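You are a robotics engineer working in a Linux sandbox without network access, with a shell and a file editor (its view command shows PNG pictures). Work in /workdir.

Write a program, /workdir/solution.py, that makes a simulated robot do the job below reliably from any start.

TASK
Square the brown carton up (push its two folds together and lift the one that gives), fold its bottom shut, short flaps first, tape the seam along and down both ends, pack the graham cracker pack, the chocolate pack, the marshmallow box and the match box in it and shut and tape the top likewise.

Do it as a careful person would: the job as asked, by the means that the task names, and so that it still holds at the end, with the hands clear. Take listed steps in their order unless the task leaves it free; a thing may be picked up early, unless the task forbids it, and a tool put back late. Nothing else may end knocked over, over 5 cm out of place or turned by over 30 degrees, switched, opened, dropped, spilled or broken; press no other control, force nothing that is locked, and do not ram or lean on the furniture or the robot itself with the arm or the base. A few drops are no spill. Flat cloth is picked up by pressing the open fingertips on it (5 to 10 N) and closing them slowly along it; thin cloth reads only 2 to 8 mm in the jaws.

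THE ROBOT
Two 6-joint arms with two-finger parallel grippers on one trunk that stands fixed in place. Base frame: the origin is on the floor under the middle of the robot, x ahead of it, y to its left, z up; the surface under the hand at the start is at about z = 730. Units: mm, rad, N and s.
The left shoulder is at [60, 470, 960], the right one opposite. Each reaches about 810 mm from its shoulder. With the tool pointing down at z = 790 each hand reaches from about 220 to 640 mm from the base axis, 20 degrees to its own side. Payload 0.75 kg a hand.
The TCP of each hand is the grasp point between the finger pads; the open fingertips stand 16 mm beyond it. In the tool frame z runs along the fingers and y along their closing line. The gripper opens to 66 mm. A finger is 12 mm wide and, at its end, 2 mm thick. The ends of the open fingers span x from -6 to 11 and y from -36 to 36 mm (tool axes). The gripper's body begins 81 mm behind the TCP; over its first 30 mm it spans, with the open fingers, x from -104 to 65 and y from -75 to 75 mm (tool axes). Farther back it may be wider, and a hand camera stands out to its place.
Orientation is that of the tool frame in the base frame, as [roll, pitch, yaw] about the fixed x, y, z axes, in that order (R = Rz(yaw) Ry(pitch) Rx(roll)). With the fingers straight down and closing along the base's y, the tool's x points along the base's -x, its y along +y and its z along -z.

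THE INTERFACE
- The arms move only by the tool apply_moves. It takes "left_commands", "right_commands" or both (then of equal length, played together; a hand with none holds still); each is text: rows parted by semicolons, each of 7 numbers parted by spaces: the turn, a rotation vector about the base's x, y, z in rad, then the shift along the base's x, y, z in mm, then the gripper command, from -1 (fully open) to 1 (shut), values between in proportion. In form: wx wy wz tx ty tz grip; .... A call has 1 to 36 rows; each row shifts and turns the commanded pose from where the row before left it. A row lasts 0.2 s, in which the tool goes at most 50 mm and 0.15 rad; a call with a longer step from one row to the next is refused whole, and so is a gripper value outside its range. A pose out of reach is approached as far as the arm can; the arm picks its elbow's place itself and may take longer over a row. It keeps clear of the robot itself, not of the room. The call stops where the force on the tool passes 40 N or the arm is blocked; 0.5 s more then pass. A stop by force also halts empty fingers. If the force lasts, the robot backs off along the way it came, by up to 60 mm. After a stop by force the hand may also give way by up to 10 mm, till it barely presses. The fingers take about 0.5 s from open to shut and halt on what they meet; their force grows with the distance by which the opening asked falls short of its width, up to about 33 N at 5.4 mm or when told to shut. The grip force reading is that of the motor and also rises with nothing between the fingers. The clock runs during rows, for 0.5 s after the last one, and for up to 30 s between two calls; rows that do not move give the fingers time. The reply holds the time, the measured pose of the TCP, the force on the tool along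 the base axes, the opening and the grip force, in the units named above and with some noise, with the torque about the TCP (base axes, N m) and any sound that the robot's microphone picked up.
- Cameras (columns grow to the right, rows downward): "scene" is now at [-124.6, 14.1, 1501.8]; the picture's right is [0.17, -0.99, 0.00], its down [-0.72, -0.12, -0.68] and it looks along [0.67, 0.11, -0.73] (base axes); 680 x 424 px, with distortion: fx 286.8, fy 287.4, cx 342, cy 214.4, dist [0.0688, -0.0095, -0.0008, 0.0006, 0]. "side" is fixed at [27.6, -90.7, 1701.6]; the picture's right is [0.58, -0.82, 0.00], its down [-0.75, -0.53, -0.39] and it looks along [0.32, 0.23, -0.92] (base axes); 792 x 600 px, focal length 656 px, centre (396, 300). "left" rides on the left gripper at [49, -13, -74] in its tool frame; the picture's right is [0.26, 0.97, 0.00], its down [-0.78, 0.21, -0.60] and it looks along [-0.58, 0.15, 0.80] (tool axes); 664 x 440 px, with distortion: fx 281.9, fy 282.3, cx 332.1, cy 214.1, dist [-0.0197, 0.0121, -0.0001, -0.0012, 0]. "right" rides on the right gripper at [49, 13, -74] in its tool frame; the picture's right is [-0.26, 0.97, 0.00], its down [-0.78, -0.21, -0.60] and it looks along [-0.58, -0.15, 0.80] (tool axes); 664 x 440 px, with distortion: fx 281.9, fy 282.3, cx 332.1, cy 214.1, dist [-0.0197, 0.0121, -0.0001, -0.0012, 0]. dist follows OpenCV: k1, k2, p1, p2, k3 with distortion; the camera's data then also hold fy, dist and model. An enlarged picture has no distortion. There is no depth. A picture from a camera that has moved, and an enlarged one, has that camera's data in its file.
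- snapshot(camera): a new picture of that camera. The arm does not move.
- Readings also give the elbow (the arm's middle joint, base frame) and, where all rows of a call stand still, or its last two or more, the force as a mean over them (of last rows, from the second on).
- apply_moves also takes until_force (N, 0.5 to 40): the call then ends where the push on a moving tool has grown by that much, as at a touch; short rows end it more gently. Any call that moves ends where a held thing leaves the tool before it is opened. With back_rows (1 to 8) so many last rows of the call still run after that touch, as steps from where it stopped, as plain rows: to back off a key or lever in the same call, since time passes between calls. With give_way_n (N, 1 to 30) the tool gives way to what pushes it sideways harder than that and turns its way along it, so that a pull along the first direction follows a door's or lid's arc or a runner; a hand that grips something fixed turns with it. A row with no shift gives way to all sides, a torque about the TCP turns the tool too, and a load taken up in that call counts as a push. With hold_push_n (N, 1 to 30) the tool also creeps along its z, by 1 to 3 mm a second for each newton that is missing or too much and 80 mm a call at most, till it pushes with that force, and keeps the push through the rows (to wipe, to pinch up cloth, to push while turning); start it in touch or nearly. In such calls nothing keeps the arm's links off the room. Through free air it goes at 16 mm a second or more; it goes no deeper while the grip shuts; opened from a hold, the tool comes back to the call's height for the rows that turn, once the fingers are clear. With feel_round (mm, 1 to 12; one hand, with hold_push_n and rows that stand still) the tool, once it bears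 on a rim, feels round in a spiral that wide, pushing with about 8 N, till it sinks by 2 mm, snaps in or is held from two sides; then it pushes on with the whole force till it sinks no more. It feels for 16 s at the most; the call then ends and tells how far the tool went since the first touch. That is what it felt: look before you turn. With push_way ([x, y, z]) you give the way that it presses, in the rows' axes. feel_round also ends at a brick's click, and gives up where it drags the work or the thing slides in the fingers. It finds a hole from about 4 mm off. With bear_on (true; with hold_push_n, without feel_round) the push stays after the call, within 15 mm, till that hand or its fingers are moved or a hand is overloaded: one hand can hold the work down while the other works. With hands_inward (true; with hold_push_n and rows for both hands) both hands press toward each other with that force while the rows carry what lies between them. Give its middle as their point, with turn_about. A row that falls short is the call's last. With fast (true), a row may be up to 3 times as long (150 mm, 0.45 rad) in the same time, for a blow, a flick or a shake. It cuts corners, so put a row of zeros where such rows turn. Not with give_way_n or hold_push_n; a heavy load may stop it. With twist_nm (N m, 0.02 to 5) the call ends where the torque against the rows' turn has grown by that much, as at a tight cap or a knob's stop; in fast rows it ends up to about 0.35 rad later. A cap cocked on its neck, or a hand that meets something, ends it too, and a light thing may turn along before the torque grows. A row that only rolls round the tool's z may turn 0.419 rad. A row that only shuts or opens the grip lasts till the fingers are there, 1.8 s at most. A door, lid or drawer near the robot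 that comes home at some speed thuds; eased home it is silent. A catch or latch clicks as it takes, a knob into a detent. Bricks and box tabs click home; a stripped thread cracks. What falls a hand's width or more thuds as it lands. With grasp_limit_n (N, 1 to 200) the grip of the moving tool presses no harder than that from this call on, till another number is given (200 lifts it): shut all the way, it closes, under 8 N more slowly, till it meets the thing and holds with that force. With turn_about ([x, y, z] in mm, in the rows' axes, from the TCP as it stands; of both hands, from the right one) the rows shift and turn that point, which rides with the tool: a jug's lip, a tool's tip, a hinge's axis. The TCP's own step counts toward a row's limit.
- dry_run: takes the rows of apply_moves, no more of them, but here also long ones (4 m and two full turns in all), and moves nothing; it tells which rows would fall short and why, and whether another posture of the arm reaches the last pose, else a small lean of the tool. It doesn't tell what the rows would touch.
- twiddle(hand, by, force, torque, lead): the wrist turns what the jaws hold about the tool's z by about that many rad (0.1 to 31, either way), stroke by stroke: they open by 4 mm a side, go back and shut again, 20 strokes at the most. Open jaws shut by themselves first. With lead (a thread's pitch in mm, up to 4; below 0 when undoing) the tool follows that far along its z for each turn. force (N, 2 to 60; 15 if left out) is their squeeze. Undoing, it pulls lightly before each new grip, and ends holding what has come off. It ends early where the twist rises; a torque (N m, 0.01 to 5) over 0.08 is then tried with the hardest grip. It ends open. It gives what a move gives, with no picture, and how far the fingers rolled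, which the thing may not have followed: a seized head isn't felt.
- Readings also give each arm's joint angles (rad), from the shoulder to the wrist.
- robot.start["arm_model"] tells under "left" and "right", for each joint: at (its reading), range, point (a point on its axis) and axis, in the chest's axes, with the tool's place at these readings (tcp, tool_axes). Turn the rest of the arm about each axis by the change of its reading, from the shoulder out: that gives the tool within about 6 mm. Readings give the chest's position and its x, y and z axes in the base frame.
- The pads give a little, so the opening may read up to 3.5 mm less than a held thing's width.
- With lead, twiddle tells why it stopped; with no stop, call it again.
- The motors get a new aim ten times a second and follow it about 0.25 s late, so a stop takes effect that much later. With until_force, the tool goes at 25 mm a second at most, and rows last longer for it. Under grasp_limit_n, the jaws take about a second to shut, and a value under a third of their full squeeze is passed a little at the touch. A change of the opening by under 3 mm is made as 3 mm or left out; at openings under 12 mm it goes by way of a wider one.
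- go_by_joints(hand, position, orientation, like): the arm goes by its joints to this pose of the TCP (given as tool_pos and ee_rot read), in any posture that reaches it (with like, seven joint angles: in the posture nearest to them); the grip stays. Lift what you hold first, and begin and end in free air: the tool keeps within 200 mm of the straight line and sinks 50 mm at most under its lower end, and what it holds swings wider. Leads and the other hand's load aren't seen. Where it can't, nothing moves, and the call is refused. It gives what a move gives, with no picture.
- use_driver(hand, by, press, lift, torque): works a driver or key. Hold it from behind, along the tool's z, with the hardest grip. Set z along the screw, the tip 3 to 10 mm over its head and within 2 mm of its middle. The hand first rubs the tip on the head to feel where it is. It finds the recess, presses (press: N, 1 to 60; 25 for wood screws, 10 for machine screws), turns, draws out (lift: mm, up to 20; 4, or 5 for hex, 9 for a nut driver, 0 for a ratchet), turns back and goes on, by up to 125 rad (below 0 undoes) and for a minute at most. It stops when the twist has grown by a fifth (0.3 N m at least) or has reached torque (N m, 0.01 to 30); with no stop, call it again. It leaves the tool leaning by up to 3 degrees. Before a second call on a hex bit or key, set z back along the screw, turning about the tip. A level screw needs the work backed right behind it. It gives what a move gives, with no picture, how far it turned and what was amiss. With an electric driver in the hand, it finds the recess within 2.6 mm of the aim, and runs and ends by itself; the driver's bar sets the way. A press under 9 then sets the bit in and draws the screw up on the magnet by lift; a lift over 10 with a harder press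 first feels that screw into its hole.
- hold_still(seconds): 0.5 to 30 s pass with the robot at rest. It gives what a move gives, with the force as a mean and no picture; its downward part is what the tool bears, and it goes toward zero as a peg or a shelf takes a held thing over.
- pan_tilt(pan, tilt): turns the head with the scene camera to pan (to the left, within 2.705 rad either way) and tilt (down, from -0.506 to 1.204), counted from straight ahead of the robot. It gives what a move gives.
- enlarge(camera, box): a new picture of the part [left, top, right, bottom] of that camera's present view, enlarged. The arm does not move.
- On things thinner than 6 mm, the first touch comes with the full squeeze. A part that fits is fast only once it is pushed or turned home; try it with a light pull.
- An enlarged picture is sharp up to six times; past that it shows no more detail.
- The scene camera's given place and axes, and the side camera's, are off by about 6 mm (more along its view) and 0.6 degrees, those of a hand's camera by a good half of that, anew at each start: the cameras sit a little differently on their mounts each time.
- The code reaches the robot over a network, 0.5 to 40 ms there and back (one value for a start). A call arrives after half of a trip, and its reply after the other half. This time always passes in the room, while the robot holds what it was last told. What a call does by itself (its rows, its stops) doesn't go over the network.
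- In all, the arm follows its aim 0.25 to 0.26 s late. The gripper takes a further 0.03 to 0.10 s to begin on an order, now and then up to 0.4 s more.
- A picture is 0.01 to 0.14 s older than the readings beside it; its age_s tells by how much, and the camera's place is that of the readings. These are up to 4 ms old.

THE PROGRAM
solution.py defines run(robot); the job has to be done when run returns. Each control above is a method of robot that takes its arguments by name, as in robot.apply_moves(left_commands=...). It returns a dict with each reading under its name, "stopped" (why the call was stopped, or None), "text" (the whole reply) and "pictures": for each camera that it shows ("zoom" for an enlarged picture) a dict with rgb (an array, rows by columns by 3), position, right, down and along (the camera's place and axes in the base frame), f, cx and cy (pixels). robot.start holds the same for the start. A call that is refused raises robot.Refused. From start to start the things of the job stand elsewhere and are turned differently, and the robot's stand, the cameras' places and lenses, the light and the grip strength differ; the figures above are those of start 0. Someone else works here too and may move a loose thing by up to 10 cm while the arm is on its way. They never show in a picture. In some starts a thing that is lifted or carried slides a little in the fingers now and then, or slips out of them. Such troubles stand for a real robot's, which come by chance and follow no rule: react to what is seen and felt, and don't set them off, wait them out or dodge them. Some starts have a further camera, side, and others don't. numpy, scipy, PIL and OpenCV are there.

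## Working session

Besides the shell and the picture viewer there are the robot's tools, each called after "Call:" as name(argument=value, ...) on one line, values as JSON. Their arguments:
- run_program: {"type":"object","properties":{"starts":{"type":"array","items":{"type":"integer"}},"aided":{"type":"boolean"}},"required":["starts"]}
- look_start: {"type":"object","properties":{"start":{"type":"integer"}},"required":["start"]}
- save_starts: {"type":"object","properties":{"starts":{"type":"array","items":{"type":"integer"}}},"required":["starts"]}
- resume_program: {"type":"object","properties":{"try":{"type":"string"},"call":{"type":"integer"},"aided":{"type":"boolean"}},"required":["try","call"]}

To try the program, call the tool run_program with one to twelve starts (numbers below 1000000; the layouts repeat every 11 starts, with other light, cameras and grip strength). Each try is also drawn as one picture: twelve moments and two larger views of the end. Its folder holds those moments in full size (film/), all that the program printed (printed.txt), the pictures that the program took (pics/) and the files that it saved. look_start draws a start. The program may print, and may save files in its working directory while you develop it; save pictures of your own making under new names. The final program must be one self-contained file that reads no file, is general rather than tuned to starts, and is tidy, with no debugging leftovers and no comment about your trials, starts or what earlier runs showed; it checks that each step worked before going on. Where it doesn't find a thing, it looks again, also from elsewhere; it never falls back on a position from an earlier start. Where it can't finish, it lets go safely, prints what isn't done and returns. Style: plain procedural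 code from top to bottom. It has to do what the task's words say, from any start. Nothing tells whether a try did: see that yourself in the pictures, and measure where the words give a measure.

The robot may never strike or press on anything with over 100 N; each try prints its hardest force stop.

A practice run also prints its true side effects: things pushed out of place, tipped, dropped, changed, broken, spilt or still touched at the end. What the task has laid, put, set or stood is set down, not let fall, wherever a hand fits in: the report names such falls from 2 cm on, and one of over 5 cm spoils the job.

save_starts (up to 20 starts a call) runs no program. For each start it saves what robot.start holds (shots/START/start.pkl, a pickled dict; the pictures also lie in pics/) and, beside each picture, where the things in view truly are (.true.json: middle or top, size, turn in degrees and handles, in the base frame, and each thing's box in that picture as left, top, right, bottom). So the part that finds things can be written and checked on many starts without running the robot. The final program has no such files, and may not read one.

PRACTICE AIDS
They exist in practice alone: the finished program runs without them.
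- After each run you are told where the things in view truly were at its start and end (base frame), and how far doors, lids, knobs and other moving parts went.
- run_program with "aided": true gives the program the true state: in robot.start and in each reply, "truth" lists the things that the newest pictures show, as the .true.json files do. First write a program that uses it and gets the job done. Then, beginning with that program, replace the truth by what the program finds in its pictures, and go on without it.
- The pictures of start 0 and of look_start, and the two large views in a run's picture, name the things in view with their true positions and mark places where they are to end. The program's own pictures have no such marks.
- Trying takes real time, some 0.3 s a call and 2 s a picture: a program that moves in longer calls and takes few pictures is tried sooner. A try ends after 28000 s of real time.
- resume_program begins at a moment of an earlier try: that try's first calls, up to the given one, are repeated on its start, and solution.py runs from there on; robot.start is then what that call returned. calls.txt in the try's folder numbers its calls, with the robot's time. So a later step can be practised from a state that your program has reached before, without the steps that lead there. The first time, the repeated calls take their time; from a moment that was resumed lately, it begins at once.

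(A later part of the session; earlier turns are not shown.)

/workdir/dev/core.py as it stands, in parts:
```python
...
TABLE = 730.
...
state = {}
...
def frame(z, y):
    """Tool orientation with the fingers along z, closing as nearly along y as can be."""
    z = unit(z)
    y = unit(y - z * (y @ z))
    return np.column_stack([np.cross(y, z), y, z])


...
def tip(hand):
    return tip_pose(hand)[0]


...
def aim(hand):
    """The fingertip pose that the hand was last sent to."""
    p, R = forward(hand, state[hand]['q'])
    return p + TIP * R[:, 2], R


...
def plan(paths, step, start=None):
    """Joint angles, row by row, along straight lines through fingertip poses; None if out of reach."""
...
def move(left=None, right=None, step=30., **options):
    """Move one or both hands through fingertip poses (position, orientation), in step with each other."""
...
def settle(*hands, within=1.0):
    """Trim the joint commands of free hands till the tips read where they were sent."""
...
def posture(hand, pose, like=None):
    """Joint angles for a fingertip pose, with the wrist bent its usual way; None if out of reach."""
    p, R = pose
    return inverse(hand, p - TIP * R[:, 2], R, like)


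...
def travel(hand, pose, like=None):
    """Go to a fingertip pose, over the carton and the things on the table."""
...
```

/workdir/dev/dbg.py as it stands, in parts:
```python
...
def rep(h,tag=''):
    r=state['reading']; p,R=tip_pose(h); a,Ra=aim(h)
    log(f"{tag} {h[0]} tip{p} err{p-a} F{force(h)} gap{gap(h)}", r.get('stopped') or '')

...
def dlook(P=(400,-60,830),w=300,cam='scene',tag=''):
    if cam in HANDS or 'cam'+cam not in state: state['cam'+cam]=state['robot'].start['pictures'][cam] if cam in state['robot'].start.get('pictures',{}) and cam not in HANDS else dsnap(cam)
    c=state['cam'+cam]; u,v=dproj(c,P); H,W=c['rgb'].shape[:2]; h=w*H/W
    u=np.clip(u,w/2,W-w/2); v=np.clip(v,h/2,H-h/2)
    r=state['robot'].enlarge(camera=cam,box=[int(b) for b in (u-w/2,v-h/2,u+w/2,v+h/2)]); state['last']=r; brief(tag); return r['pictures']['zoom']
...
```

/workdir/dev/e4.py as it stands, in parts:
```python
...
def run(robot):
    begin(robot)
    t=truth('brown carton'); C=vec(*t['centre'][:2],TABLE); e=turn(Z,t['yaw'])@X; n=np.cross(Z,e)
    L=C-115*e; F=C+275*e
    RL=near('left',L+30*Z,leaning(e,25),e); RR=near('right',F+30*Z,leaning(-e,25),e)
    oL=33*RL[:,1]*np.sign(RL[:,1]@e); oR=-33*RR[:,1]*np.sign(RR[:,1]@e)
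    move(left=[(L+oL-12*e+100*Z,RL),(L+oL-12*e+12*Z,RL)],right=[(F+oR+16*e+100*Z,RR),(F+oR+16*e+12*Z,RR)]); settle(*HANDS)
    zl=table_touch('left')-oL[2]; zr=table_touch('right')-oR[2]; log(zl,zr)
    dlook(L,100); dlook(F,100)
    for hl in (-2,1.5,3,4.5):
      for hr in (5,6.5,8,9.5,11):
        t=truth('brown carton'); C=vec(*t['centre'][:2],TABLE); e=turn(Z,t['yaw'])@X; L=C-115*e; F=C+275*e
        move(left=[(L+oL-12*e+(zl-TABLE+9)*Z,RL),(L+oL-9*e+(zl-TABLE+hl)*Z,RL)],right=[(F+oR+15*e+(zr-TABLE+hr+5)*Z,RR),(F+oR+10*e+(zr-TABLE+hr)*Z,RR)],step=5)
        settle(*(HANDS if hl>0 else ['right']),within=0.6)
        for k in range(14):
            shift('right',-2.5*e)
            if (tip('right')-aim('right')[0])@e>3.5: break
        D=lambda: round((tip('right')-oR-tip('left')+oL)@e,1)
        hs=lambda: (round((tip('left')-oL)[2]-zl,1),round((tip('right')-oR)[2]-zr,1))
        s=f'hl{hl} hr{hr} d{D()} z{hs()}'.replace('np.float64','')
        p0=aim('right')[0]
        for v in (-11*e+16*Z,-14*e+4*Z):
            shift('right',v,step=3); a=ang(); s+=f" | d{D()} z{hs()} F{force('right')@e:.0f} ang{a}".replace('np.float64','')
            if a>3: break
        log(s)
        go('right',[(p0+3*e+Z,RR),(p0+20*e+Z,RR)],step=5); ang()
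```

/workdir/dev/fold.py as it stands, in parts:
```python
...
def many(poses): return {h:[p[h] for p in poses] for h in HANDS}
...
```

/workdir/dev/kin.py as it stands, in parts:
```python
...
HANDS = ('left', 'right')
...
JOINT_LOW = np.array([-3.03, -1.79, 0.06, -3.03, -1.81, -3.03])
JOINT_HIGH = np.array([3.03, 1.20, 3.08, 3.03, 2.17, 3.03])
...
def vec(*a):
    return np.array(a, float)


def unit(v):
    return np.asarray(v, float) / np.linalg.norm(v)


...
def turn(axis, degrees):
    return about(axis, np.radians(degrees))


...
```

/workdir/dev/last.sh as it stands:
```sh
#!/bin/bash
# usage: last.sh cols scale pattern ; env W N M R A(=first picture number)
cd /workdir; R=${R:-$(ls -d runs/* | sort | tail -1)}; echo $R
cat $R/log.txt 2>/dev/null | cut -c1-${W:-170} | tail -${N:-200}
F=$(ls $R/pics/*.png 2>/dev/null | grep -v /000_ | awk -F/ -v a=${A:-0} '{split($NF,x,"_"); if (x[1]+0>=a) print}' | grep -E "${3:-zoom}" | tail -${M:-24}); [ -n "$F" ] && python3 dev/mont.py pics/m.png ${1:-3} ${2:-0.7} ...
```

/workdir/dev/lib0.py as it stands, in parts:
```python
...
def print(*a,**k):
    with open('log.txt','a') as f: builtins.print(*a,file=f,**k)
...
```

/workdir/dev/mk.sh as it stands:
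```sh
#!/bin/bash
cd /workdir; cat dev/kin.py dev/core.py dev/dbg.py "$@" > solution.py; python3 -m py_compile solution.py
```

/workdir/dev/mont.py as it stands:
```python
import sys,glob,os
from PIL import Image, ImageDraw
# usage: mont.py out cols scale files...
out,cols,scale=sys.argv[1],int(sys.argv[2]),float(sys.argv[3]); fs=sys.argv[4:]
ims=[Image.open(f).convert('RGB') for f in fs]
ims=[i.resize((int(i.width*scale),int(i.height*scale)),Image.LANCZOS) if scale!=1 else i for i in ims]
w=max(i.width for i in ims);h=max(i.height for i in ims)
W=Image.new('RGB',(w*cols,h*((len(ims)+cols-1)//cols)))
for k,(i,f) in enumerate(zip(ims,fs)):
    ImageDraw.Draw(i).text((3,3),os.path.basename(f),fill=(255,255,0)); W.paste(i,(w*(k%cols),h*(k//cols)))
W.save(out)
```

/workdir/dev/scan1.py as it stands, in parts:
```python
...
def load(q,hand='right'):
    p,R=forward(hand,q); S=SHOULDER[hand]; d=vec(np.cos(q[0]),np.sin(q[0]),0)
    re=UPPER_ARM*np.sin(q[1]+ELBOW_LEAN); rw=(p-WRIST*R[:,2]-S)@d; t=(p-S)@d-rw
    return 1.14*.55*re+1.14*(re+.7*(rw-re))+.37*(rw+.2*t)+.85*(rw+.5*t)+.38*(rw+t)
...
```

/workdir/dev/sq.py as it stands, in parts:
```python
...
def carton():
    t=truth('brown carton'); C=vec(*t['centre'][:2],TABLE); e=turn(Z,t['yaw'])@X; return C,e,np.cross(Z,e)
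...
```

```bash
cd /workdir; for f in e14.py e16.py gn2.py e27.py tp.py e32.py e33.py flip.py e34.py e35.py geo.py; do echo "#### $f"; cat dev/$f; done
```

```text
#### e14.py
def run(robot):
    begin(robot); th=ang() if not MOCK() else 90; C,e,n=carton(); log(th)
    if MOCK(): C=vec(396,-20,730)
    hang(C,e,n,th)
    B,s=box_now(); log(B,s); L=lambda tag='': dlook((400,-70,900),240,tag=tag); A=lambda *a,**k: short_arc(B,s,178,*a,**k)
    jaws(0,0); swing(**{h:(p+50*Z,R) for h,(p,R) in A(0,off=14).items()}); move(**A(0,off=12)); settle(*HANDS); L()
    for ph in (15,30,50,70,90,105,118):
        move(**many([A(ph-7),A(ph)]),step=8); rep('left',ph); rep('right'); L()
    for hold in (0.5,10,30):
        robot.hold_still(seconds=hold)
        move(**many([A(ph) for ph in (100,80,60,40,25)]),step=15); L('held %g'%hold)
        if hold<30: move(**many([A(ph) for ph in (40,60,80,100,118)]),step=12)
#### e16.py
def run(robot):
    begin(robot); B,s=box_now(); log(B,s); w=np.cross(Z,s); L=lambda tag='': dlook((400,-70,900),240,tag=tag)
    A=lambda *a,**k: short_arc(B,s,178,*a,**k)
    if MOCK(): swing(**A(50))
    move(**A(60,r=45,lean=32),step=12)
    for ph in (90,120,135,150,165):
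        move(**many([A(ph-15,r=42,lean=32),A(ph,r=42,lean=32 if ph<140 else 25)]),step=6); rep('left',ph); rep('right'); L()
    robot.hold_still(seconds=12)
    move(**many([A(ph,r=42,lean=32) for ph in (140,120,100,80,60)]),step=10); L('held')
    move(**{h:(aim(h)[0]+90*Z,aim(h)[1]) for h in HANDS})
    RR={'left':side_frame(-w-0.7*s*-1,45),'right':side_frame(w,45)}
    A=lambda *a,**k: long_arc(B,s,182,*a,RR,**k)
    swing(**{h:(p+70*Z,R) for h,(p,R) in A(0,off=18).items()}); move(**A(0,off=14)); settle(*HANDS)
    for ph in (15,30,45,60,75,90,97):
        move(**many([A(ph-7),A(ph)]),step=6); rep('left',ph); rep('right'); L()
        if not MOCK() and truth('brown carton front bottom flap')['now']<ph-20: return
    robot.hold_still(seconds=10)
    move(**many([A(ph) for ph in (80,60,40,25)]),step=15); L('held')
#### gn2.py
from scipy.optimize import least_squares
ROLLER=vec(141.5,-50.5,0)
def gatt(yaw,pitch,roll=90): return turn(Z,yaw)@turn(Y,pitch)@turn(X,roll)
def set_grip(x0,lean,flip=False,z0=-24):
    Rt=turn(Y,lean)@DOWN@(np.diag([-1,-1,1]) if flip else np.eye(3))   # tool in gun axes
    state['inhand']=state['nominal']=(Rt.T@(ROLLER-vec(x0,-18,z0)),Rt.T)
def gp(ro,G):
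    r,T=state['inhand']; R=G@T.T; return ro-R@r,R
def gun_read():
    p,R=tip_pose('right'); r,T=state['inhand']; return p+R@r,R@T
def gun_true():
    G0=gun_read()[1]
    t=truth('red tape gun')
    if MOCK() or not t: return gun_read()
    c=vec(*t['centre']); d=vec(*t['handles'][0])-c
    def res(v):
        G=Rotation.from_rotvec(v).as_matrix()@G0
        return np.r_[G@vec(-94,-18,0)-d,1.0*(np.degrees(np.arccos(G[2,2]))-t['tilt']),np.hypot(*G[:2,0])*(np.degrees(wrap(np.arctan2(G[1,0],G[0,0])-np.radians(t['yaw'])))),v*2]
    G=Rotation.from_rotvec(least_squares(res,np.zeros(3)).x).as_matrix()@G0
    return c+G@ROLLER,G
def calibrate(use=True):
    find_true('red tape gun'); p,R=tip_pose('right'); ro,G=gun_true(); r0,T0=state['nominal']
    if use: state['inhand']=(R.T@(ro-p),R.T@G)
    log('inhand (gun axes) roller off',T0.T@(R.T@(ro-p)-r0),'turn',np.degrees(rotvec(T0.T@R.T@G)))
def on_nose(xy,G):
    c=abs(G[2,2]); return gp(vec(*xy[:2],TABLE+29*c+12*np.sqrt(1-c*c)),G)
def take_gun(c,yaw):
    Rg=turn(Z,yaw); ro=c+Rg@ROLLER; P,R=gp(ro,Rg)
    state['right']['gap']=50; swing(right=(P-130*R[:,2],R))
    go('right',(P-50*R[:,2],R)); go('right',(P,R),step=10); settle('right')
    jaws(right=0); rep('right'); calibrate(False)
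    go('right',[on_nose(ro+t*vec(-20,40,0),gatt(yaw-(yaw+10)*t,40*t,90*t)) for t in np.linspace(0.1,1,10)],step=15); rep('right'); qs('right'); calibrate(False)
    return ro+vec(-20,40,0)
#### e27.py
GUN_AT=(vec(480,-450,759),60)
def turn_gun(c,yaw,c2,yaw2):
    set_grip(-60,0,z0=-16)
    def at(t,dz=0):
        Rg=turn(Z,yaw+(yaw2-yaw)*t); p,R=gp(c+(c2-c)*t+Rg@ROLLER,Rg); return p+dz*Z,R
    state['right']['gap']=50; travel('right',at(0,120)); go('right',at(0,45)); go('right',at(0),step=10); settle('right'); jaws(right=0)
    go('right',[at(t,1) for t in np.linspace(0,1,7)[1:]],step=12); settle('right'); jaws(right=50); go('right',at(1,110))
def lift_gun(skew):
    c,yaw=GUN_AT; set_grip(-50,-36,z0=-12); Rg=turn(Z,yaw); ro=c+Rg@ROLLER; P,R=gp(ro,Rg)
    state['right']['gap']=50; travel('right',(P+90*Z,R)); go('right',(P+35*Z,R)); go('right',(P,R),step=10); settle('right'); jaws(right=0); rep('right'); calibrate(False)
    go('right',[on_nose(ro,gatt(yaw-(yaw+10)*t,55*t,90*t)) for t in np.linspace(0,1,11)[1:]],step=15); qs('right'); calibrate(False)
    return ro
#### tp.py
heard=[]
def text():
    for l in state['reading'].get('text','').split('\n'):
        if l.startswith('heard'): heard.append(l[7:])
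def brief0(t=''): pass
def tape_setup(B,skew,h):
    global brief; brief=brief0
    s=turn(Z,-skew)@X; w=np.cross(Z,s); W=B+117*s+h*Z
    def L(tag='',cam=None,always=True):
        dlook((400,-100,900),260,'side') if cam=='side' else dlook((380,-100,880),200,'scene') if cam else dsnap('scene')
        ro,G=gun_true(); r=ro-W; t=truth('brown carton inside')
        if always or heard: log(tag,'roller %.0f %.0f %.0f'%(r@s,r@w,r[2]),'pitch %.0f'%np.degrees(np.arctan2(-G[2,0],G[:,0]@s)),'tq %.2f'%(state['reading']['right_ft_torque']@w),'F',np.round(force('right')),'gap',gap('right'),heard,t and (t['top'][:2],t['yaw']))
        heard.clear()
    P=lambda out,dz,pitch,side=0: gp(W+out*s+dz*Z+side*w,gatt(-skew,pitch))
    return s,w,W,L,P
def lift_gun2(c,yaw,grip=(-60,-45,True,-14)):
    set_grip(*grip); Rg=turn(Z,yaw); ro=c+Rg@ROLLER; P,R=gp(ro,Rg)
    state['right']['gap']=64; travel('right',(P+100*Z,R),like=vec(0,0,0,-1.8,-.8,-2.5)); go('right',(P+35*Z,R)); go('right',(P,R),step=10); settle('right'); jaws(right=0); calibrate(False)
    go('right',[on_nose(ro,gatt(yaw-(yaw+5)*t,55*t,90*t)) for t in np.linspace(0,1,11)[1:]],step=15); calibrate(False)
    return ro
#### e32.py
def run(robot):
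    begin(robot); B=vec(362,-122.5,730); s,w,W,L,P=tape_setup(B,12,184)
    if MOCK(): swing(left=hold_pose(B,s,182,-45,0),right=(vec(400,-300,1050),DOWN))
    shift('left',-27*Z,6); state['bulk']=(B,s,vec(120,86,190))
    ro=lift_gun2(vec(480,-451,759),60)
    go('right',gp(vec(520,-350,800),gatt(-8,60)),step=15); qs('right'); a=state['right']['q']; b=posture('right',P(25,0,80,-170))
    for q in np.linspace(a,b,6):
        p,R=forward('right',q); r,T=state['inhand']; log('  roller',p+TIP*R[:,2]+R@r,(R@T)[:,0])
    swing(right=P(25,0,80,-170)); qs('right')
    go('right',[P(25,25,85,-80),P(25,25,85)],step=20); settle('right',within=2); calibrate()
    go('right',[P(25,25,85),P(22,-58,85)],step=8); settle('right',within=2); L('free')
    for o in (5,-5,-15,-25): go('right',P(o,-58,85),step=4); L('press%d'%o)
    for z in (-50,-42,-34,-26,-18,-10,-2): go('right',P(-25,z,85),step=4); L('up')
    go('right',[P(20,-8,85),P(20,22,85),P(-8,22,80)],step=8); settle('right',within=2); calibrate(); L('above',1)
    go('right',P(-8,22,80),step=8); settle('right',within=2); go('right',P(-8,2,80),step=4); L('down')
    go('right',P(-70,2,80),step=4); L('top')
    shift('left',60*Z); go('left',(vec(400,250,1050),aim('left')[1])); L('left off')
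    go('right',[P(-228,2,65)],step=5); L('top2')
    go('right',[P(-228,25,65),P(-262,25,45),P(-262,0,25)],step=8); settle('right',within=2); calibrate()
    H=lambda up: hold_pose(B,s,182,30,up,lean=55,skew=80)
    swing(left=H(70)); go('left',H(5)); go('left',H(-26),step=6); go('right',P(-258,-4,22),step=4); settle('right',within=2); L('free')
    for o in (-240,-232,-224): go('right',P(o,-4,22),step=4); L('pressed')
    for z in (-12,-20,-28,-36,-44,-52,-60): go('right',P(-224,z,22),step=4); L('down')
    go('right',[P(-262,-55,25),P(-262,0,35)],step=6); L('off');  go('right',[P(-262,60,45),P(-262,60,60,-120)],step=12); L('away',1)
#### e33.py
def run(robot):
    global brief
    b0=brief; begin(robot); B=vec(361,-120.5,730); s,w,W,L,P=tape_setup(B,12,184); brief=b0; set_grip(-60,-45,True,-14)
    if MOCK(): swing(left=hold_pose(B,s,182,30,0,lean=55,skew=80),right=P(-262,60,60,-120))
    shift('left',70*Z); state['bulk']=(B,s,vec(120,86,190)); go('right',P(-120,60,70,-120)); settle('right',within=2); calibrate()
    ro,G=gun_true(); log('gun',ro,G); state['gunpose']=(ro,G); peek2('left',ro-G@vec(70,-30,0),G[:,2],260,330,'sideon'); ro,G=gun_true(); pickle.dump((ro,G),open('gun.pkl','wb'))
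    travel('left',(vec(330,250,1000),DOWN))
    go('right',P(25,0,80,-170)); set_grip(-60,-45,True,-14); yaw=55; ro=vec(480,-450,759)+turn(Z,yaw)@ROLLER
    swing(right=gp(vec(520,-350,800),gatt(-8,60)),like=vec(0,0,0,-2,-.8,.8))
    go('right',[on_nose(ro,gatt(yaw-(yaw+5)*t,55*t,90*t)) for t in np.linspace(1,0,11)],step=15); rep('right'); jaws(right=64); shift('right',110*Z); dlook(ro,260,tag='gun down')
    flip_box(B,s)
#### flip.py
def clamp(centre,s,swung,half,rise=0):
    """Both hands' shut fingers with their flat backs on the long walls of the carton."""
    w=np.cross(Z,s); back=turn(w,swung)@Z; a=np.radians(24)
    return {h:(centre-half*u+(h=='left')*rise*Z,frame(u*np.sin(a)-back*np.cos(a),w)) for h,u in zip(HANDS,(-w,w))}
def quarter(P0,s0,P1,s1,a0,top):
    L=lambda tag: (rep('left',tag),rep('right'),dlook((380,-100,880),260,tag=tag))
    squeeze=lambda s: (tip('left')-aim('left')[0]-tip('right')+aim('right')[0])@np.cross(Z,s)
    state['left']['gap']=state['right']['gap']=0
    for h,(p,R) in clamp(P0,s0,a0,115).items(): travel(h,(p,R))
    move(**clamp(P0,s0,a0,100),step=15); settle(*HANDS); qs('right'); qs('left')
    for half in np.arange(94,66,-2.):
        move(**clamp(P0,s0,a0,half),step=4)
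        if squeeze(s0)>13: break
    def at(t):
        p=P0+(P1-P0)*t; p[2]=TABLE+top
        return clamp(p,unit(s0+(s1-s0)*t),a0-90*t,half,4)
    L('clamped'); move(**at(0),step=10)
    for t in (1/3,2/3,1):
        move(**many([at(t-1/6),at(t)]),step=20); L('%.1f half %.1f'%(t,half))
        half+=np.clip(squeeze(unit(s0+(s1-s0)*t))-13,-6,6)/2
    qs('right'); qs('left')
    move(**clamp(P1+20*Z,s1,a0-90,half,3),step=10); move(**clamp(P1-3*Z,s1,a0-90,half),step=4); L('down')
    move(**clamp(P1,s1,a0-90,115),step=8); L('free')
def flip_box(B,s):
    B1=vec(375,-50,TABLE); s1=turn(Z,-5)@X
    quarter(B+122*Z,s,B1+118.5*Z,s1,10,182)
    move(**clamp(B1+160*Z,s1,-80,135)); move(**many([clamp(B1+160*Z,s1,a,135) for a in (-60,-30,0,25)])); del state['bulk']
    quarter(B1+163*Z,s1,B1-30*s1+62*Z,s1,25,190)
    move(**clamp(B1-30*s1+200*Z,s1,-40,140)); dlook((380,-100,880),260,tag='end')
#### e34.py
def run(robot):
    begin(robot); B=vec(361,-120.5,730); s=turn(Z,-12)@X; state['bulk']=(B,s,vec(120,86,190))
    flip_box(B,s)
#### e35.py
def zs():
    dsnap('scene'); a,b=truth('brown carton'),truth('brown carton back wall')
    return vec(a['centre'][2] if a else 0,b['centre'][2] if b else 0,tip('left')[2],tip('right')[2])
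def run(robot):
    begin(robot); B=vec(361,-120.5,730); s=turn(Z,-12)@X; w=np.cross(Z,s); state['bulk']=(B,s,vec(120,86,190))
    state['left']['gap']=0; state['right']['gap']=0
    squeeze=lambda: (tip('left')-aim('left')[0]-tip('right')+aim('right')[0])@w
    def V(z,half,lean,roll,rise=0):
        return {h:(B+(z+rise*(h=='left'))*Z+sg*half*w,frame(leaning(-sg*w,lean),-sg*Z)@turn(Z,sg*roll)) for h,sg in zip(HANDS,(1,-1))}
    for h,(p,R) in V(200,125,45,0).items(): travel(h,(p,R))
    for lean,roll in ((20,0),(30,0),(45,0),(55,0),(65,0),(75,0),(90,0),(80,-90),(65,-90),(45,-90)):
      for sq in (6,16):
        try:
            move(**V(135,110,lean,roll)); move(**V(135,98,lean,roll)); settle(*HANDS)
            for half in np.arange(92,66,-2.):
                move(**V(135,half,lean,roll),step=4)
                if squeeze()>sq: break
            a=zs(); f=force('right')@w; move(**V(165,half,lean,roll,5),step=10); b=zs()
            log(lean,roll,'sq',sq,'half',half,'F %.0f %.0f'%(f,force('right')@w),'wall rise',(b-a)[:2],'tip rise',(b-a)[2:].round())
            move(**V(132,half,lean,roll),step=4); move(**V(135,110,lean,roll),step=6)
        except Trouble: log('no',lean,roll)
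#### geo.py
import numpy as np, json, cv2
from PIL import Image
def cam(path):
    c=json.load(open(path.replace('.png','.json')))
    for k in('position','right','down','along'): c[k]=np.array(c[k])
    c['rgb']=np.array(Image.open(path).convert('RGB')); return c
def ray(c,uv):
    uv=np.asarray(uv,float).reshape(-1,2)
    K=np.array([[c['f'],0,c['cx']],[0,c.get('fy',c['f']),c['cy']],[0,0,1]])
    xy=cv2.undistortPoints(uv.reshape(-1,1,2),K,np.array(c.get('dist',[0]*5),float)).reshape(-1,2)
    return xy[:,:1]*c['right']+xy[:,1:]*c['down']+c['along']
def onz(c,uv,z):
    d=ray(c,uv); return c['position']+d*((z-c['position'][2])/d[:,2])[:,None]
def project(c,P):
    P=np.asarray(P,float).reshape(-1,3)-c['position']
    Q=np.stack([P@c['right'],P@c['down'],P@c['along']],-1)
    K=np.array([[c['f'],0,c['cx']],[0,c.get('fy',c['f']),c['cy']],[0,0,1]])
    return cv2.projectPoints(Q,np.zeros(3),np.zeros(3),K,np.array(c.get('dist',[0]*5),float))[0].reshape(-1,2)
def ortho(c,cx,cy,yaw,w,h,z,s=3):
    a=np.radians(yaw); X,Y=np.meshgrid(np.arange(-w/2,w/2,1/s),-np.arange(-h/2,h/2,1/s))
    P=np.stack([cx+X*np.cos(a)-Y*np.sin(a),cy+X*np.sin(a)+Y*np.cos(a),X*0+z],-1)
    uv=project(c,P).reshape(X.shape+(2,)).astype(np.float32)
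    im=cv2.remap(c['rgb'],uv[...,0],uv[...,1],cv2.INTER_LINEAR)
    for x in range(int(-w/2/20)*20,int(w/2),20):
        u=int((x+w/2)*s); im[:,u]=im[:,u]*0.7+70; cv2.putText(im,str(x),(u+2,10),0,0.35,(255,255,0))
    for y in range(int(-h/2/20)*20,int(h/2),20):
        v=int((-y+h/2)*s)
        if v<im.shape[0]: im[v]=im[v]*0.7+70; cv2.putText(im,str(y),(2,v-2),0,0.35,(255,255,0))
    return im
```

View /workdir/start0/pics/000_scene.png

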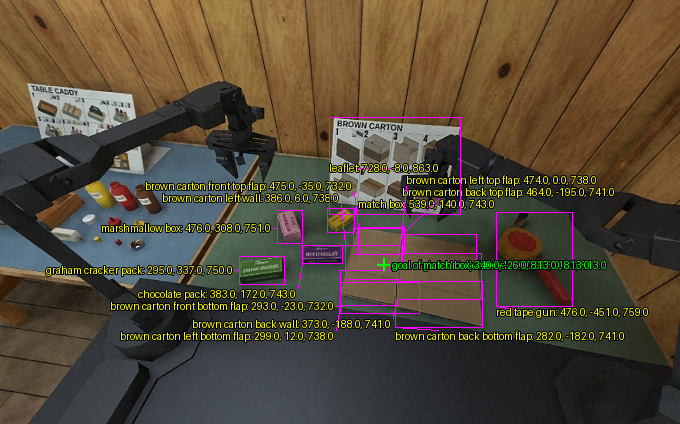

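```bash
cd /workdir; python3 - <<'E'
import json,glob
for f in sorted(glob.glob('shots/10/pics/*scene*.true.json')):
    for t in json.load(open(f))['things']: print({k:v for k,v in t.items() if k!='box'})
E
ls runs | tail -5; du -sh runs; df -h /workdir | tail -1
```

```text
{'name': 'brown carton', 'centre': [460.0, 10.0, 732.0], 'size': [230.0, 101.0, 4.0], 'yaw': -90.0, 'tilt': 0, 'foot_top_z': [730.0, 733.0]}
{'name': 'graham cracker pack', 'centre': [320.0, 268.0, 750.0], 'size': [125.0, 55.0, 40.0], 'yaw': 77.0, 'tilt': 0, 'foot_top_z': [730.0, 770.0]}
{'name': 'brown carton inside', 'top': [415.0, 10.0, 813.0], 'size': [218.0, 148.0], 'yaw': -90.0}
{'name': 'chocolate pack', 'centre': [426.0, 298.0, 743.0], 'size': [125.0, 50.0, 26.0], 'yaw': 97.0, 'tilt': 0, 'foot_top_z': [730.0, 756.0]}
{'name': 'marshmallow box', 'centre': [516.0, 245.0, 751.0], 'size': [105.0, 56.0, 42.0], 'yaw': -89.0, 'tilt': 0, 'foot_top_z': [730.0, 772.0]}
{'name': 'match box', 'centre': [670.0, 260.0, 743.0], 'size': [85.0, 48.0, 26.0], 'yaw': 36.0, 'tilt': 0, 'foot_top_z': [730.0, 756.0]}
{'name': 'brown carton front bottom flap', 'centre': [369.0, 10.0, 732.0], 'handles': [[336.0, 47.0, 732.0]], 'moves': 'turns', 'axis': [0.0, 1.0, 0.0], 'pivot': [409.0, 10.0, 732.0], 'now': 0.0, 'shut_open': [90.0, 0.0]}
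{'name': 'brown carton left bottom flap', 'centre': [373.0, 45.0, 738.0], 'handles': [[340.0, 19.0, 739.0]], 'moves': 'turns', 'axis': [0.0, -1.0, 0.03], 'pivot': [413.0, 45.0, 738.0], 'now': 0.0, 'shut_open': [90.0, 0.0]}
{'name': 'brown carton back bottom flap', 'centre': [369.0, -150.0, 741.0], 'handles': [[336.0, -187.0, 741.0]], 'moves': 'turns', 'axis': [0.0, -1.0, 0.0], 'pivot': [409.0, -150.0, 741.0], 'now': 0.0, 'shut_open': [90.0, 0.0]}
{'name': 'brown carton left wall', 'centre': [460.0, 45.0, 738.0], 'moves': 'turns', 'axis': [-1.0, 0.0, 0.0], 'pivot': [460.0, -35.0, 739.0], 'now': 2.0, 'shut_open': [90.0, 0.0]}
{'name': 'brown carton back wall', 'centre': [460.0, -150.0, 741.0], 'moves': 'turns', 'axis': [-1.0, 0.0, 0.0], 'pivot': [460.0, -265.0, 739.0], 'now': 178.0, 'shut_open': [90.0, 0.0]}
{'name': 'brown carton right bottom flap', 'centre': [373.0, -185.0, 735.0], 'handles': [[340.0, -159.0, 734.0]], 'moves': 'turns', 'axis': [0.0, 1.0, -0.03], 'pivot': [413.0, -185.0, 735.0], 'now': -0.0, 'shut_open': [90.0, 0.0]}
{'name': 'brown carton left top flap', 'centre': [547.0, 45.0, 738.0], 'handles': [[580.0, 45.0, 738.0]], 'moves': 'turns', 'axis': [0.0, 1.0, -0.03], 'pivot': [507.0, 45.0, 738.0], 'now': 0.0, 'shut_open': [90.0, 0.0]}
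{'name': 'brown carton front top flap', 'centre': [551.0, 10.0, 732.0], 'handles': [[584.0, 10.0, 732.0]], 'moves': 'turns', 'axis': [0.0, -1.0, 0.0], 'pivot': [511.0, 10.0, 732.0], 'now': 0.0, 'shut_open': [90.0, 0.0]}
{'name': 'brown carton back top flap', 'centre': [551.0, -150.0, 741.0], 'handles': [[584.0, -150.0, 741.0]], 'moves': 'turns', 'axis': [0.0, 1.0, 0.0], 'pivot': [511.0, -150.0, 741.0], 'now': 0.0, 'shut_open': [90.0, 0.0]}
074_start10
075_start10
076_start10
077_start10
078_start10
910M	runs
/dev/vda        252G  2.4G   79G   3% /
```

```bash
cd /workdir; cat > dev/scan2.py <<'E'
exec(open('dev/kin.py').read()); exec(open('dev/core.py').read())
import itertools
def cl(h,centre,s,swung,half,roll):
    w=np.cross(Z,s); back=turn(w,swung)@Z; a=np.radians(24); u=-w if h=='left' else w
    return centre-half*u,frame(u*np.sin(a)-back*np.cos(a),roll*w)
def ok(h,path):
    out=[]
    for roll in (1,-1):
        P=[cl(h,*p,roll) for p in path]
        q0=posture(h,P[0])
        cands=[q0] if q0 is not None else []
        for like in (vec(0,0,0,0,-1,0),vec(0,0,0,2,-1,0),vec(0,0,0,-2,-1,0),vec(0,0,0,0,-1,2),vec(0,0,0,0,-1,-2)):
            q=posture(h,P[0],like)
            if q is not None and q[4]<0 and not any(np.allclose(q,c) for c in cands): cands.append(q)
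        for q in cands:
            pl=plan({h:P},20,{h:q})
            if pl:
                Q=np.array(pl[h]); out.append((roll,round(q[4],2),round(np.abs(Q[:,4]).min(),2),round(np.minimum(Q-JOINT_LOW,JOINT_HIGH-Q).min(),2)))
    return out
for B in (vec(375,-30,730),vec(400,-10,730),vec(380,0,730)):
  s=X
  for a0,a1 in ((40,-50),(30,-60),(-50,40),(-40,50)):
    for name,(p0,pm,p1) in dict(q1=(B+130*Z,B+185*Z,B+118*Z),q2=(B+172*Z,B+195*Z,B-40*X+70*Z)).items():
        if name=='q2' and a0<0: p1=B+40*X+70*Z
        path=[(p0,s,a0,100),(p0,s,a0,78),(pm,s,a0,78)]+[(pm,s,a0+(a1-a0)*t,78) for t in np.linspace(0,1,7)[1:]]+[(p1,s,a1,78),(p1,s,a1,110)]
        print(B[:2],a0,a1,name,[ok(h,path) for h in HANDS])
E
python3 -W ignore dev/scan2.py | sed 's/np.float64//g'
```

```text
[375. -30.] 40 -50 q1 [[(1, (1.55), (0.39), (0.27)), (-1, (1.55), (0.39), (0.32))], [(1, (1.53), (0.29), (0.04)), (-1, (1.53), (0.29), (0.37))]]
[375. -30.] 40 -50 q2 [[(1, (1.62), (0.41), (0.03))], []]
[375. -30.] 30 -60 q1 [[(1, (1.37), (0.39), (0.14)), (-1, (1.37), (0.39), (0.44))], [(-1, (1.35), (0.29), (0.32))]]
[375. -30.] 30 -60 q2 [[(-1, (1.45), (0.41), (0.49))], [(-1, (1.44), (0.31), (0.38))]]
[375. -30.] -50 40 q1 [[(1, (0.48), (0.39), (0.3)), (-1, (0.48), (0.39), (0.3))], [(1, (0.47), (0.29), (0.15)), (-1, (0.47), (0.29), (0.33))]]
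[375. -30.] -50 40 q2 [[(1, (0.45), (0.41), (0.06)), (-1, (0.45), (0.41), (0.06))], [(1, (0.4), (0.31), (0.22)), (-1, (0.4), (0.31), (0.22))]]
[375. -30.] -40 50 q1 [[(1, (0.3), (0.3), (0.18)), (-1, (0.3), (0.3), (0.18))], [(1, (0.24), (0.24), (0.31)), (-1, (0.24), (0.24), (0.31))]]
[375. -30.] -40 50 q2 [[], [(1, (0.24), (0.24), (0.08)), (-1, (0.24), (0.24), (0.08))]]
[400. -10.] 40 -50 q1 [[(1, (1.61), (0.33), (0.2)), (-1, (1.61), (0.33), (0.28))], [(1, (1.6), (0.3), (0.11)), (-1, (1.6), (0.3), (0.33))]]
[400. -10.] 40 -50 q2 [[(-1, (1.68), (0.35), (0.33))], [(-1, (1.67), (0.32), (0.38))]]
[400. -10.] 30 -60 q1 [[(1, (1.43), (0.33), (0.08)), (-1, (1.43), (0.33), (0.41))], [(1, (1.42), (0.3), (0.02)), (-1, (1.42), (0.3), (0.38))]]
[400. -10.] 30 -60 q2 [[(-1, (1.51), (0.35), (0.45))], [(-1, (1.5), (0.32), (0.43))]]
[400. -10.] -50 40 q1 [[(1, (0.43), (0.33), (0.26)), (-1, (0.43), (0.33), (0.26))], [(1, (0.43), (0.3), (0.22)), (-1, (0.43), (0.3), (0.31))]]
[400. -10.] -50 40 q2 [[], [(1, (0.37), (0.32), (0.06)), (-1, (0.37), (0.32), (0.06))]]
[400. -10.] -40 50 q1 [[(1, (0.24), (0.24), (0.12)), (-1, (0.24), (0.24), (0.12))], [(1, (0.21), (0.21), (0.18)), (-1, (0.21), (0.21), (0.18))]]
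[400. -10.] -40 50 q2 [[], []]
[380.   0.] 40 -50 q1 [[(1, (1.55), (0.34), (0.15)), (-1, (1.55), (0.34), (0.37))], [(1, (1.55), (0.34), (0.15)), (-1, (1.55), (0.34), (0.37))]]
[380.   0.] 40 -50 q2 [[(-1, (1.62), (0.36), (0.43))], [(-1, (1.62), (0.36), (0.43))]]
[380.   0.] 30 -60 q1 [[(1, (1.37), (0.34), (0.06)), (-1, (1.37), (0.34), (0.38))], [(1, (1.37), (0.34), (0.06)), (-1, (1.37), (0.34), (0.38))]]
[380.   0.] 30 -60 q2 [[(-1, (1.45), (0.36), (0.45))], [(-1, (1.45), (0.36), (0.45))]]
[380.   0.] -50 40 q1 [[(1, (0.46), (0.34), (0.26)), (-1, (0.46), (0.34), (0.36))], [(1, (0.46), (0.34), (0.26)), (-1, (0.46), (0.34), (0.36))]]
[380.   0.] -50 40 q2 [[(1, (0.41), (0.36), (0.13)), (-1, (0.41), (0.36), (0.13))], [(1, (0.41), (0.36), (0.13)), (-1, (0.41), (0.36), (0.13))]]
[380.   0.] -40 50 q1 [[(1, (0.26), (0.26), (0.24)), (-1, (0.26), (0.26), (0.24))], [(1, (0.26), (0.26), (0.24)), (-1, (0.26), (0.26), (0.24))]]
[380.   0.] -40 50 q2 [[], []]
```

```bash
cd /workdir; cat > dev/flip.py <<'E'
def clamp(centre,s,swung,half,rise=0):
    """Both hands' shut fingers with their flat backs on the long walls of the carton."""
    w=np.cross(Z,s); back=turn(w,swung)@Z; a=np.radians(24)
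    return {h:(centre-half*u+(h=='left')*rise*Z,frame(u*np.sin(a)-back*np.cos(a),-w)) for h,u in zip(HANDS,(-w,w))}
def carry(P0,s0,a0,P1,s1,a1,top,want=13):
    L=lambda tag: (rep('left',tag),rep('right'),dlook((380,-50,880),260,tag=tag))
    squeeze=lambda s: (tip('left')-aim('left')[0]-tip('right')+aim('right')[0])@np.cross(Z,s)
    state['left']['gap']=state['right']['gap']=0
    for h,(p,R) in clamp(P0,s0,a0,125).items(): travel(h,(p,R))
    move(**clamp(P0,s0,a0,100),step=15); settle(*HANDS)
    for half in np.arange(94,66,-2.):
        move(**clamp(P0,s0,a0,half),step=4)
        if squeeze(s0)>want: break
    def at(t):
        p=P0+(P1-P0)*t; p[2]=TABLE+top
        return clamp(p,unit(s0+(s1-s0)*t),a0+(a1-a0)*t,half,3)
    L('clamped'); move(**at(0),step=10)
    for t in (1/3,2/3,1):
        move(**many([at(t-1/6),at(t)]),step=20); L('%.1f half %.1f'%(t,half))
        half+=np.clip(squeeze(unit(s0+(s1-s0)*t))-want,-6,6)/2
    move(**clamp(P1+20*Z,s1,a1,half,3),step=10); move(**clamp(P1-3*Z,s1,a1,half),step=4); L('down')
    move(**clamp(P1,s1,a1,125),step=8); L('free')
def flip_box(B,s):
    F=vec(385,0,TABLE)
    carry(B+130*Z,s,0,F+130*Z,X,0,145); state['bulk']=(F,X,vec(120,86,190))
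    carry(F+126*Z,X,35,F+118.5*Z,X,-55,182); state['bulk']=(F+30*X,X,vec(95,86,240))
    carry(F+168*Z,X,35,F-30*X+58*Z,X,-55,190)
    move(**clamp(F-30*X+200*Z,X,-40,140)); dlook((380,-50,880),260,tag='end')
E
dev/mk.sh dev/fold.py dev/flip.py dev/e34.py; python3 -W ignore dev/mock.py 10 2>&1 | tail -8
```

```text
    flip_box(B,s)
    ~~~~~~~~^^^^^
  File "solution.py", line 494, in flip_box
    move(**clamp(F-30*X+200*Z,X,-40,140)); dlook((380,-50,880),260,tag='end')
    ~~~~^^^^^^^^^^^^^^^^^^^^^^^^^^^^^^^^^
  File "solution.py", line 242, in move
    raise Trouble('a pose is out of reach')
Trouble: a pose is out of reach
```

```bash
cd /workdir; sed -i "s/move(\*\*clamp(F-30\*X+200\*Z,X,-40,140));/move(**clamp(F+200*Z,X,-10,140));/" dev/flip.py; dev/mk.sh dev/fold.py dev/flip.py dev/e34.py; python3 -W ignore dev/mock.py 10 2>&1 | tail -8
```

```text
    flip_box(B,s)
    ~~~~~~~~^^^^^
  File "solution.py", line 494, in flip_box
    move(**clamp(F+200*Z,X,-10,140)); dlook((380,-50,880),260,tag='end')
    ~~~~^^^^^^^^^^^^^^^^^^^^^^^^^^^^
  File "solution.py", line 242, in move
    raise Trouble('a pose is out of reach')
Trouble: a pose is out of reach
```

```bash
cd /workdir; sed -i "s/move(\*\*clamp(F+200\*Z,X,-10,140));/move(**clamp(F+130*Z,X,-45,140));/" dev/flip.py; dev/mk.sh dev/fold.py dev/flip.py dev/e34.py; python3 -W ignore dev/mock.py 10 2>&1 | tail -3
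```

```text
mock ok 73 calls 106.9 s
```

Call:
resume_program(try="064_start10", call=302, aided=true)

```text
start 10: the program ran to its end; ended at 556 s after 86 calls; force stops 0; side effects: none; picture: runs/079_start10/film.png
truly, at the start (base frame, mm): brown carton middle [460.0, 10.0, 732.0], turned -90.0 degrees; graham cracker pack middle [320.0, 268.0, 750.0], turned 77.0 degrees; brown carton inside top [415.0, 10.0, 813.0], turned -90.0 degrees; chocolate pack middle [426.0, 298.0, 743.0], turned 97.0 degrees; marshmallow box middle [516.0, 245.0, 751.0], turned -89.0 degrees; match box middle [670.0, 260.0, 743.0], turned 36.0 degrees; brown carton front bottom flap middle [369.0, 10.0, 732.0], turned to 0.0 degrees (shut 90.0, open 0.0); brown carton left bottom flap middle [373.0, 45.0, 738.0], turned to 0.0 degrees (shut 90.0, open 0.0); brown carton back bottom flap middle [369.0, -150.0, 741.0], turned to 0.0 degrees (shut 90.0, open 0.0); brown carton left wall middle [460.0, 45.0, 738.0], turned to 2.0 degrees (shut 90.0, open 0.0); brown carton back wall middle [460.0, -150.0, 741.0], turned to 178.0 degrees (shut 90.0, open 0.0); brown carton right bottom flap middle [373.0, -185.0, 735.0], turned to -0.0 degrees (shut 90.0, open 0.0); brown carton left top flap middle [547.0, 45.0, 738.0], turned to 0.0 degrees (shut 90.0, open 0.0); brown carton front top flap middle [551.0, 10.0, 732.0], turned to 0.0 degrees (shut 90.0, open 0.0); brown carton back top flap middle [551.0, -150.0, 741.0], turned to 0.0 degrees (shut 90.0, open 0.0)
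truly, at the end (base frame, mm): brown carton middle [392.0, 74.0, 782.0], turned 2.0 degrees; graham cracker pack middle [320.0, 268.0, 750.0], turned 77.0 degrees; brown carton inside top [395.0, -8.0, 738.0], turned 2.0 degrees; chocolate pack middle [426.0, 298.0, 743.0], turned 97.0 degrees; marshmallow box middle [516.0, 245.0, 751.0], turned -89.0 degrees; match box middle [670.0, 260.0, 743.0], turned 36.0 degrees; brown carton front top flap middle [392.0, 73.0, 874.0], turned to 0.7 degrees (shut 90.0, open 0.0); brown carton back top flap middle [394.0, -89.0, 874.0], turned to 0.8 degrees (shut 90.0, open 0.0); brown carton back wall middle [394.0, -90.0, 782.0], turned to 88.9 degrees (shut 90.0, open 0.0); brown carton left top flap middle [277.0, -12.0, 870.0], turned to 1.4 degrees (shut 90.0, open 0.0); brown carton back bottom flap middle [393.0, -49.0, 732.0], turned to 90.2 degrees (shut 90.0, open 0.0); brown carton front bottom flap middle [393.0, 33.0, 732.0], turned to 90.1 degrees (shut 90.0, open 0.0); brown carton left wall middle [276.0, -12.0, 782.0], turned to 91.1 degrees (shut 90.0, open 0.0); brown carton right top flap middle [509.0, -4.0, 870.0], turned to 1.1 degrees (shut 90.0, open 0.0); brown carton right wall middle [510.0, -4.0, 782.0], turned to 91.1 degrees (shut 90.0, open 0.0); brown carton right bottom flap middle [469.0, -5.0, 736.0], turned to 89.9 degrees (shut 90.0, open 0.0)
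truly, parts that move: brown carton front bottom flap turns from 90 (shut) to 0 (open) degrees: 0 at the start, 0 to 90.2 on the way, 90.1 at the end; brown carton left bottom flap turns from 90 (shut) to 0 (open) degrees: 0 at the start, 0 to 90.1 on the way, 89.9 at the end; brown carton back bottom flap turns from 90 (shut) to 0 (open) degrees: 0 at the start, 0 to 90.3 on the way, 90.2 at the end; brown carton left wall turns from 90 (shut) to 0 (open) degrees: 2 at the start, 2 to 91.1 on the way, 91.1 at the end; brown carton back wall turns from 90 (shut) to 0 (open) degrees: 178 at the start, 88.9 to 178 on the way, 88.9 at the end; brown carton right bottom flap turns from 90 (shut) to 0 (open) degrees: -0 at the start, -0 to 90.1 on the way, 89.9 at the end; brown carton left top flap turns from 90 (shut) to 0 (open) degrees: 0 at the start, 0 to 12.4 on the way, 1.4 at the end; brown carton front top flap turns from 90 (shut) to 0 (open) degrees: 0 at the start, 0 to 1.1 on the way, 0.7 at the end
```

```bash
cd /workdir; dev/last.sh 5 0.42 zoom
```

```text
runs/079_start10
clamped l tip[385.5 -34.8 862.7] err[7.8 7.4 2.7] F[-4.5 16.8  2.7] gap0.0 
 r tip[ 347.7 -204.3  860. ] err[ 3.4 -5.5  0. ] F[ -7.1 -14.5   5.3] gap0.0 
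   T clamped C[381, -40, 861] yaw167 tilt90 bbf=90 fbf=90 lbf=90 rbf=90 lw=91
0.3 half 80.0 l tip[386.    5.8 873.8] err[ 5.8  6.9 -4.2] F[ 6.8 -0.3 -1.3] gap0.0 
 r tip[ 358.7 -166.5  870.5] err[ 0.8 -6.9 -4.5] F[-4.1 -9.2 -0.9] gap0.0 
   T 0.3 half 80.0 C[383, 1, 873] yaw171 tilt90 bbf=90 fbf=90 lbf=90 rbf=90 lw=91
0.7 half 80.7 l tip[386.8  46.7 874.1] err[ 4.2  6.4 -3.9] F[ 5.3  1.2 -1.9] gap0.0 
 r tip[ 372.5 -127.8  871.1] err[ 1.2 -7.1 -3.9] F[ -5.  -10.3  -0.2] gap0.0 
   T 0.7 half 80.7 C[384, 41, 873] yaw175 tilt90 bbf=90 fbf=90 lbf=90 rbf=90 lw=91
1.0 half 81.1 l tip[389.1  87.3 873.2] err[ 4.1  6.3 -4.8] F[ 5.1  2.2 -2.6] gap0.0 
 r tip[387.8 -88.1 870.9] err[ 2.8 -7.  -4.1] F[ -4.2 -10.4  -1. ] gap0.0 
   T 1.0 half 81.1 C[386, 82, 873] yaw179 tilt90 bbf=90 fbf=90 lbf=90 rbf=90 lw=91
down l tip[390.9  88.1 859.6] err[5.9 6.9 2.6] F[-1.4  9.5  8. ] gap0.0 
 r tip[389.3 -86.9 857.5] err[ 4.3 -5.6  0.5] F[-2.1 -9.   8.4] gap0.0 
   T down C[386, 82, 861] yaw180 tilt90 bbf=90 fbf=90 lbf=90 rbf=90 lw=91
free l tip[384.7 125.4 858.6] err[-0.3  0.4 -1.4] F[ 4.6 -3.6 -1.2] gap0.0 
 r tip[ 386.4 -124.5  860.4] err[1.4 0.5 0.4] F[ 4.5  3.8 -0.7] gap0.0 
   T free C[386, 82, 861] yaw180 tilt90 bbf=90 fbf=90 rbf=90 lbf=90 lw=91
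clamped l tip[388.9  85.5 856.6] err[3.9 7.5 0.6] F[-7.8 14.2  2.5] gap0.0 
 r tip[387.3 -86.7 853.8] err[ 2.3 -8.7 -2.2] F[ -7.9 -15.    2. ] gap0.0 
   T clamped C[389, 82, 861] yaw180 tilt90 bbf=90 fbf=90 lbf=90 rbf=90 lw=91
0.3 half 78.0 l tip[391.8  87.7 910.5] err[ 6.8  9.7 -4.5] F[ 6.1  3.  -2. ] gap0.0 
 r tip[389.8 -86.5 907.2] err[ 4.8 -8.5 -4.8] F[ 5.7 -3.1 -0.6] gap0.0 
   T 0.3 half 78.0 C[387, 83, 919] yaw179 tilt90 bbf=90 fbf=90 lbf=90 rbf=90 lw=91
0.7 half 80.6 l tip[392.   91.8 907.6] err[ 7.  11.2 -7.4] F[ 4.9  6.  -1.8] gap0.0 
 r tip[391.5 -90.9 906.1] err[  6.5 -10.3  -5.9] F[ 4.5 -5.7 -1.1] gap0.0 
   T 0.7 half 80.6 C[379, 81, 918] yaw179 tilt90 bbf=90 fbf=90 lbf=90 rbf=90 lw=91
1.0 half 83.6 l tip[396.7  99.9 905.1] err[11.7 16.3 -9.9] F[ 2.2 13.5 -0.9] gap0.0 
 r tip[395.5 -95.8 909.2] err[ 10.5 -12.2  -2.8] F[  0.8 -13.1   3.6] gap0.0 
   T 1.0 half 83.6 C[377, 79, 917] yaw112 tilt92 bbf=90 fbf=90 lbf=90 rbf=90 lw=91
down l tip[396.  102.2 839.4] err[11.  15.6 -6.1] F[ 0.6 11.6  2.1] gap0.0 
 r tip[392.6 -96.2 845.2] err[ 7.6 -9.6 -0.3] F[ -1.9 -10.1   5.2] gap0.0 
   T down C[373, 78, 851] yaw121 tilt92 bbf=90 fbf=90 lbf=90 rbf=90 lw=91
free l tip[386.9 124.3 848. ] err[ 1.9 -0.7 -0.5] F[ 2.7 -3.5 -3.1] gap0.0 
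 r tip[ 386.6 -124.3  850. ] err[1.6 0.7 1.5] F[ 3.2  4.1 -3.1] gap0.0 
   T free C[367, 76, 849] yaw90 tilt91 bbf=90 fbf=90 lbf=90 rbf=90 lw=91
clamped l tip[391.2  93.7 903.9] err[6.2 5.7 5.9] F[-0.8 22.5 15.8] gap0.0 
 r tip[390.3 -97.6 900.6] err[ 5.3 -9.6  2.6] F[-10.6 -27.8   5.3] gap0.0 
   T clamped C[394, 77, 851] yaw-171 tilt91 bbf=90 lbf=90 fbf=90 lw=91 ltf=8 rbf=90
0.3 half 88.0 l tip[382.3  97.7 917.5] err[ 7.3  9.7 -5.5] F[ 8.8  5.7 -0.3] gap0.0 
 r tip[376.1 -94.2 913.9] err[ 1.1 -6.2 -6.1] F[ 3.2 -5.4 -1.4] gap0.0 
   T 0.3 half 88.0 C[410, 80, 876] yaw-4 tilt82 bbf=90 lbf=90 fbf=90 lw=91 rbf=90
0.7 half 89.5 l tip[372.7  99.7 921.4] err[ 7.7 10.2 -1.6] F[6.7 6.8 1.5] gap0.0 
 r tip[367.2 -97.5 909.6] err[  2.2  -8.1 -10.4] F[ 2.7 -5.4 -3.5] gap0.0 
   T 0.7 half 89.5 C[409, 82, 902] yaw0 tilt80 bbf=90 fbf=90 lw=91 rbf=90
1.0 half 92.1 l tip[363.4 100.7 923.8] err[8.4 8.6 0.8] F[ 0.7 11.   6. ] gap0.0 
 r tip[ 361.8 -103.7  910.1] err[  6.8 -11.6  -9.9] F[ 1.9 -9.9  0.2] gap0.0 
   T 1.0 half 92.1 C[399, 77, 933] yaw0 tilt81 bbf=90 fbf=90 lw=91 rbf=90
down l tip[363.8 102.5 786.3] err[8.8 7.4 1.3] F[-1.4 13.2  7. ] gap0.0 
 r tip[ 360.6 -105.6  777.7] err[  5.6 -10.5  -7.3] F[ -1.6 -14.5   1.4] gap0.0 
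   T down C[394, 74, 796] yaw0 tilt79 bbf=90 fbf=90 lw=91 rbf=90
free l tip[356.3 122.9 788.7] err[ 1.3 -2.1  0.7] F[ 1.9 -3.4 -3.9] gap0.0 
 r tip[ 357.1 -122.3  789.9] err[2.1 2.7 1.9] F[ 0.8  4.2 -5. ] gap0.0 
   T free C[392, 74, 782] yaw2 tilt90 bbf=90 fbf=90 lw=91 rbf=90
   T end C[392, 74, 782] yaw2 tilt90 bbf=90 fbf=90 lw=91 rbf=90
```

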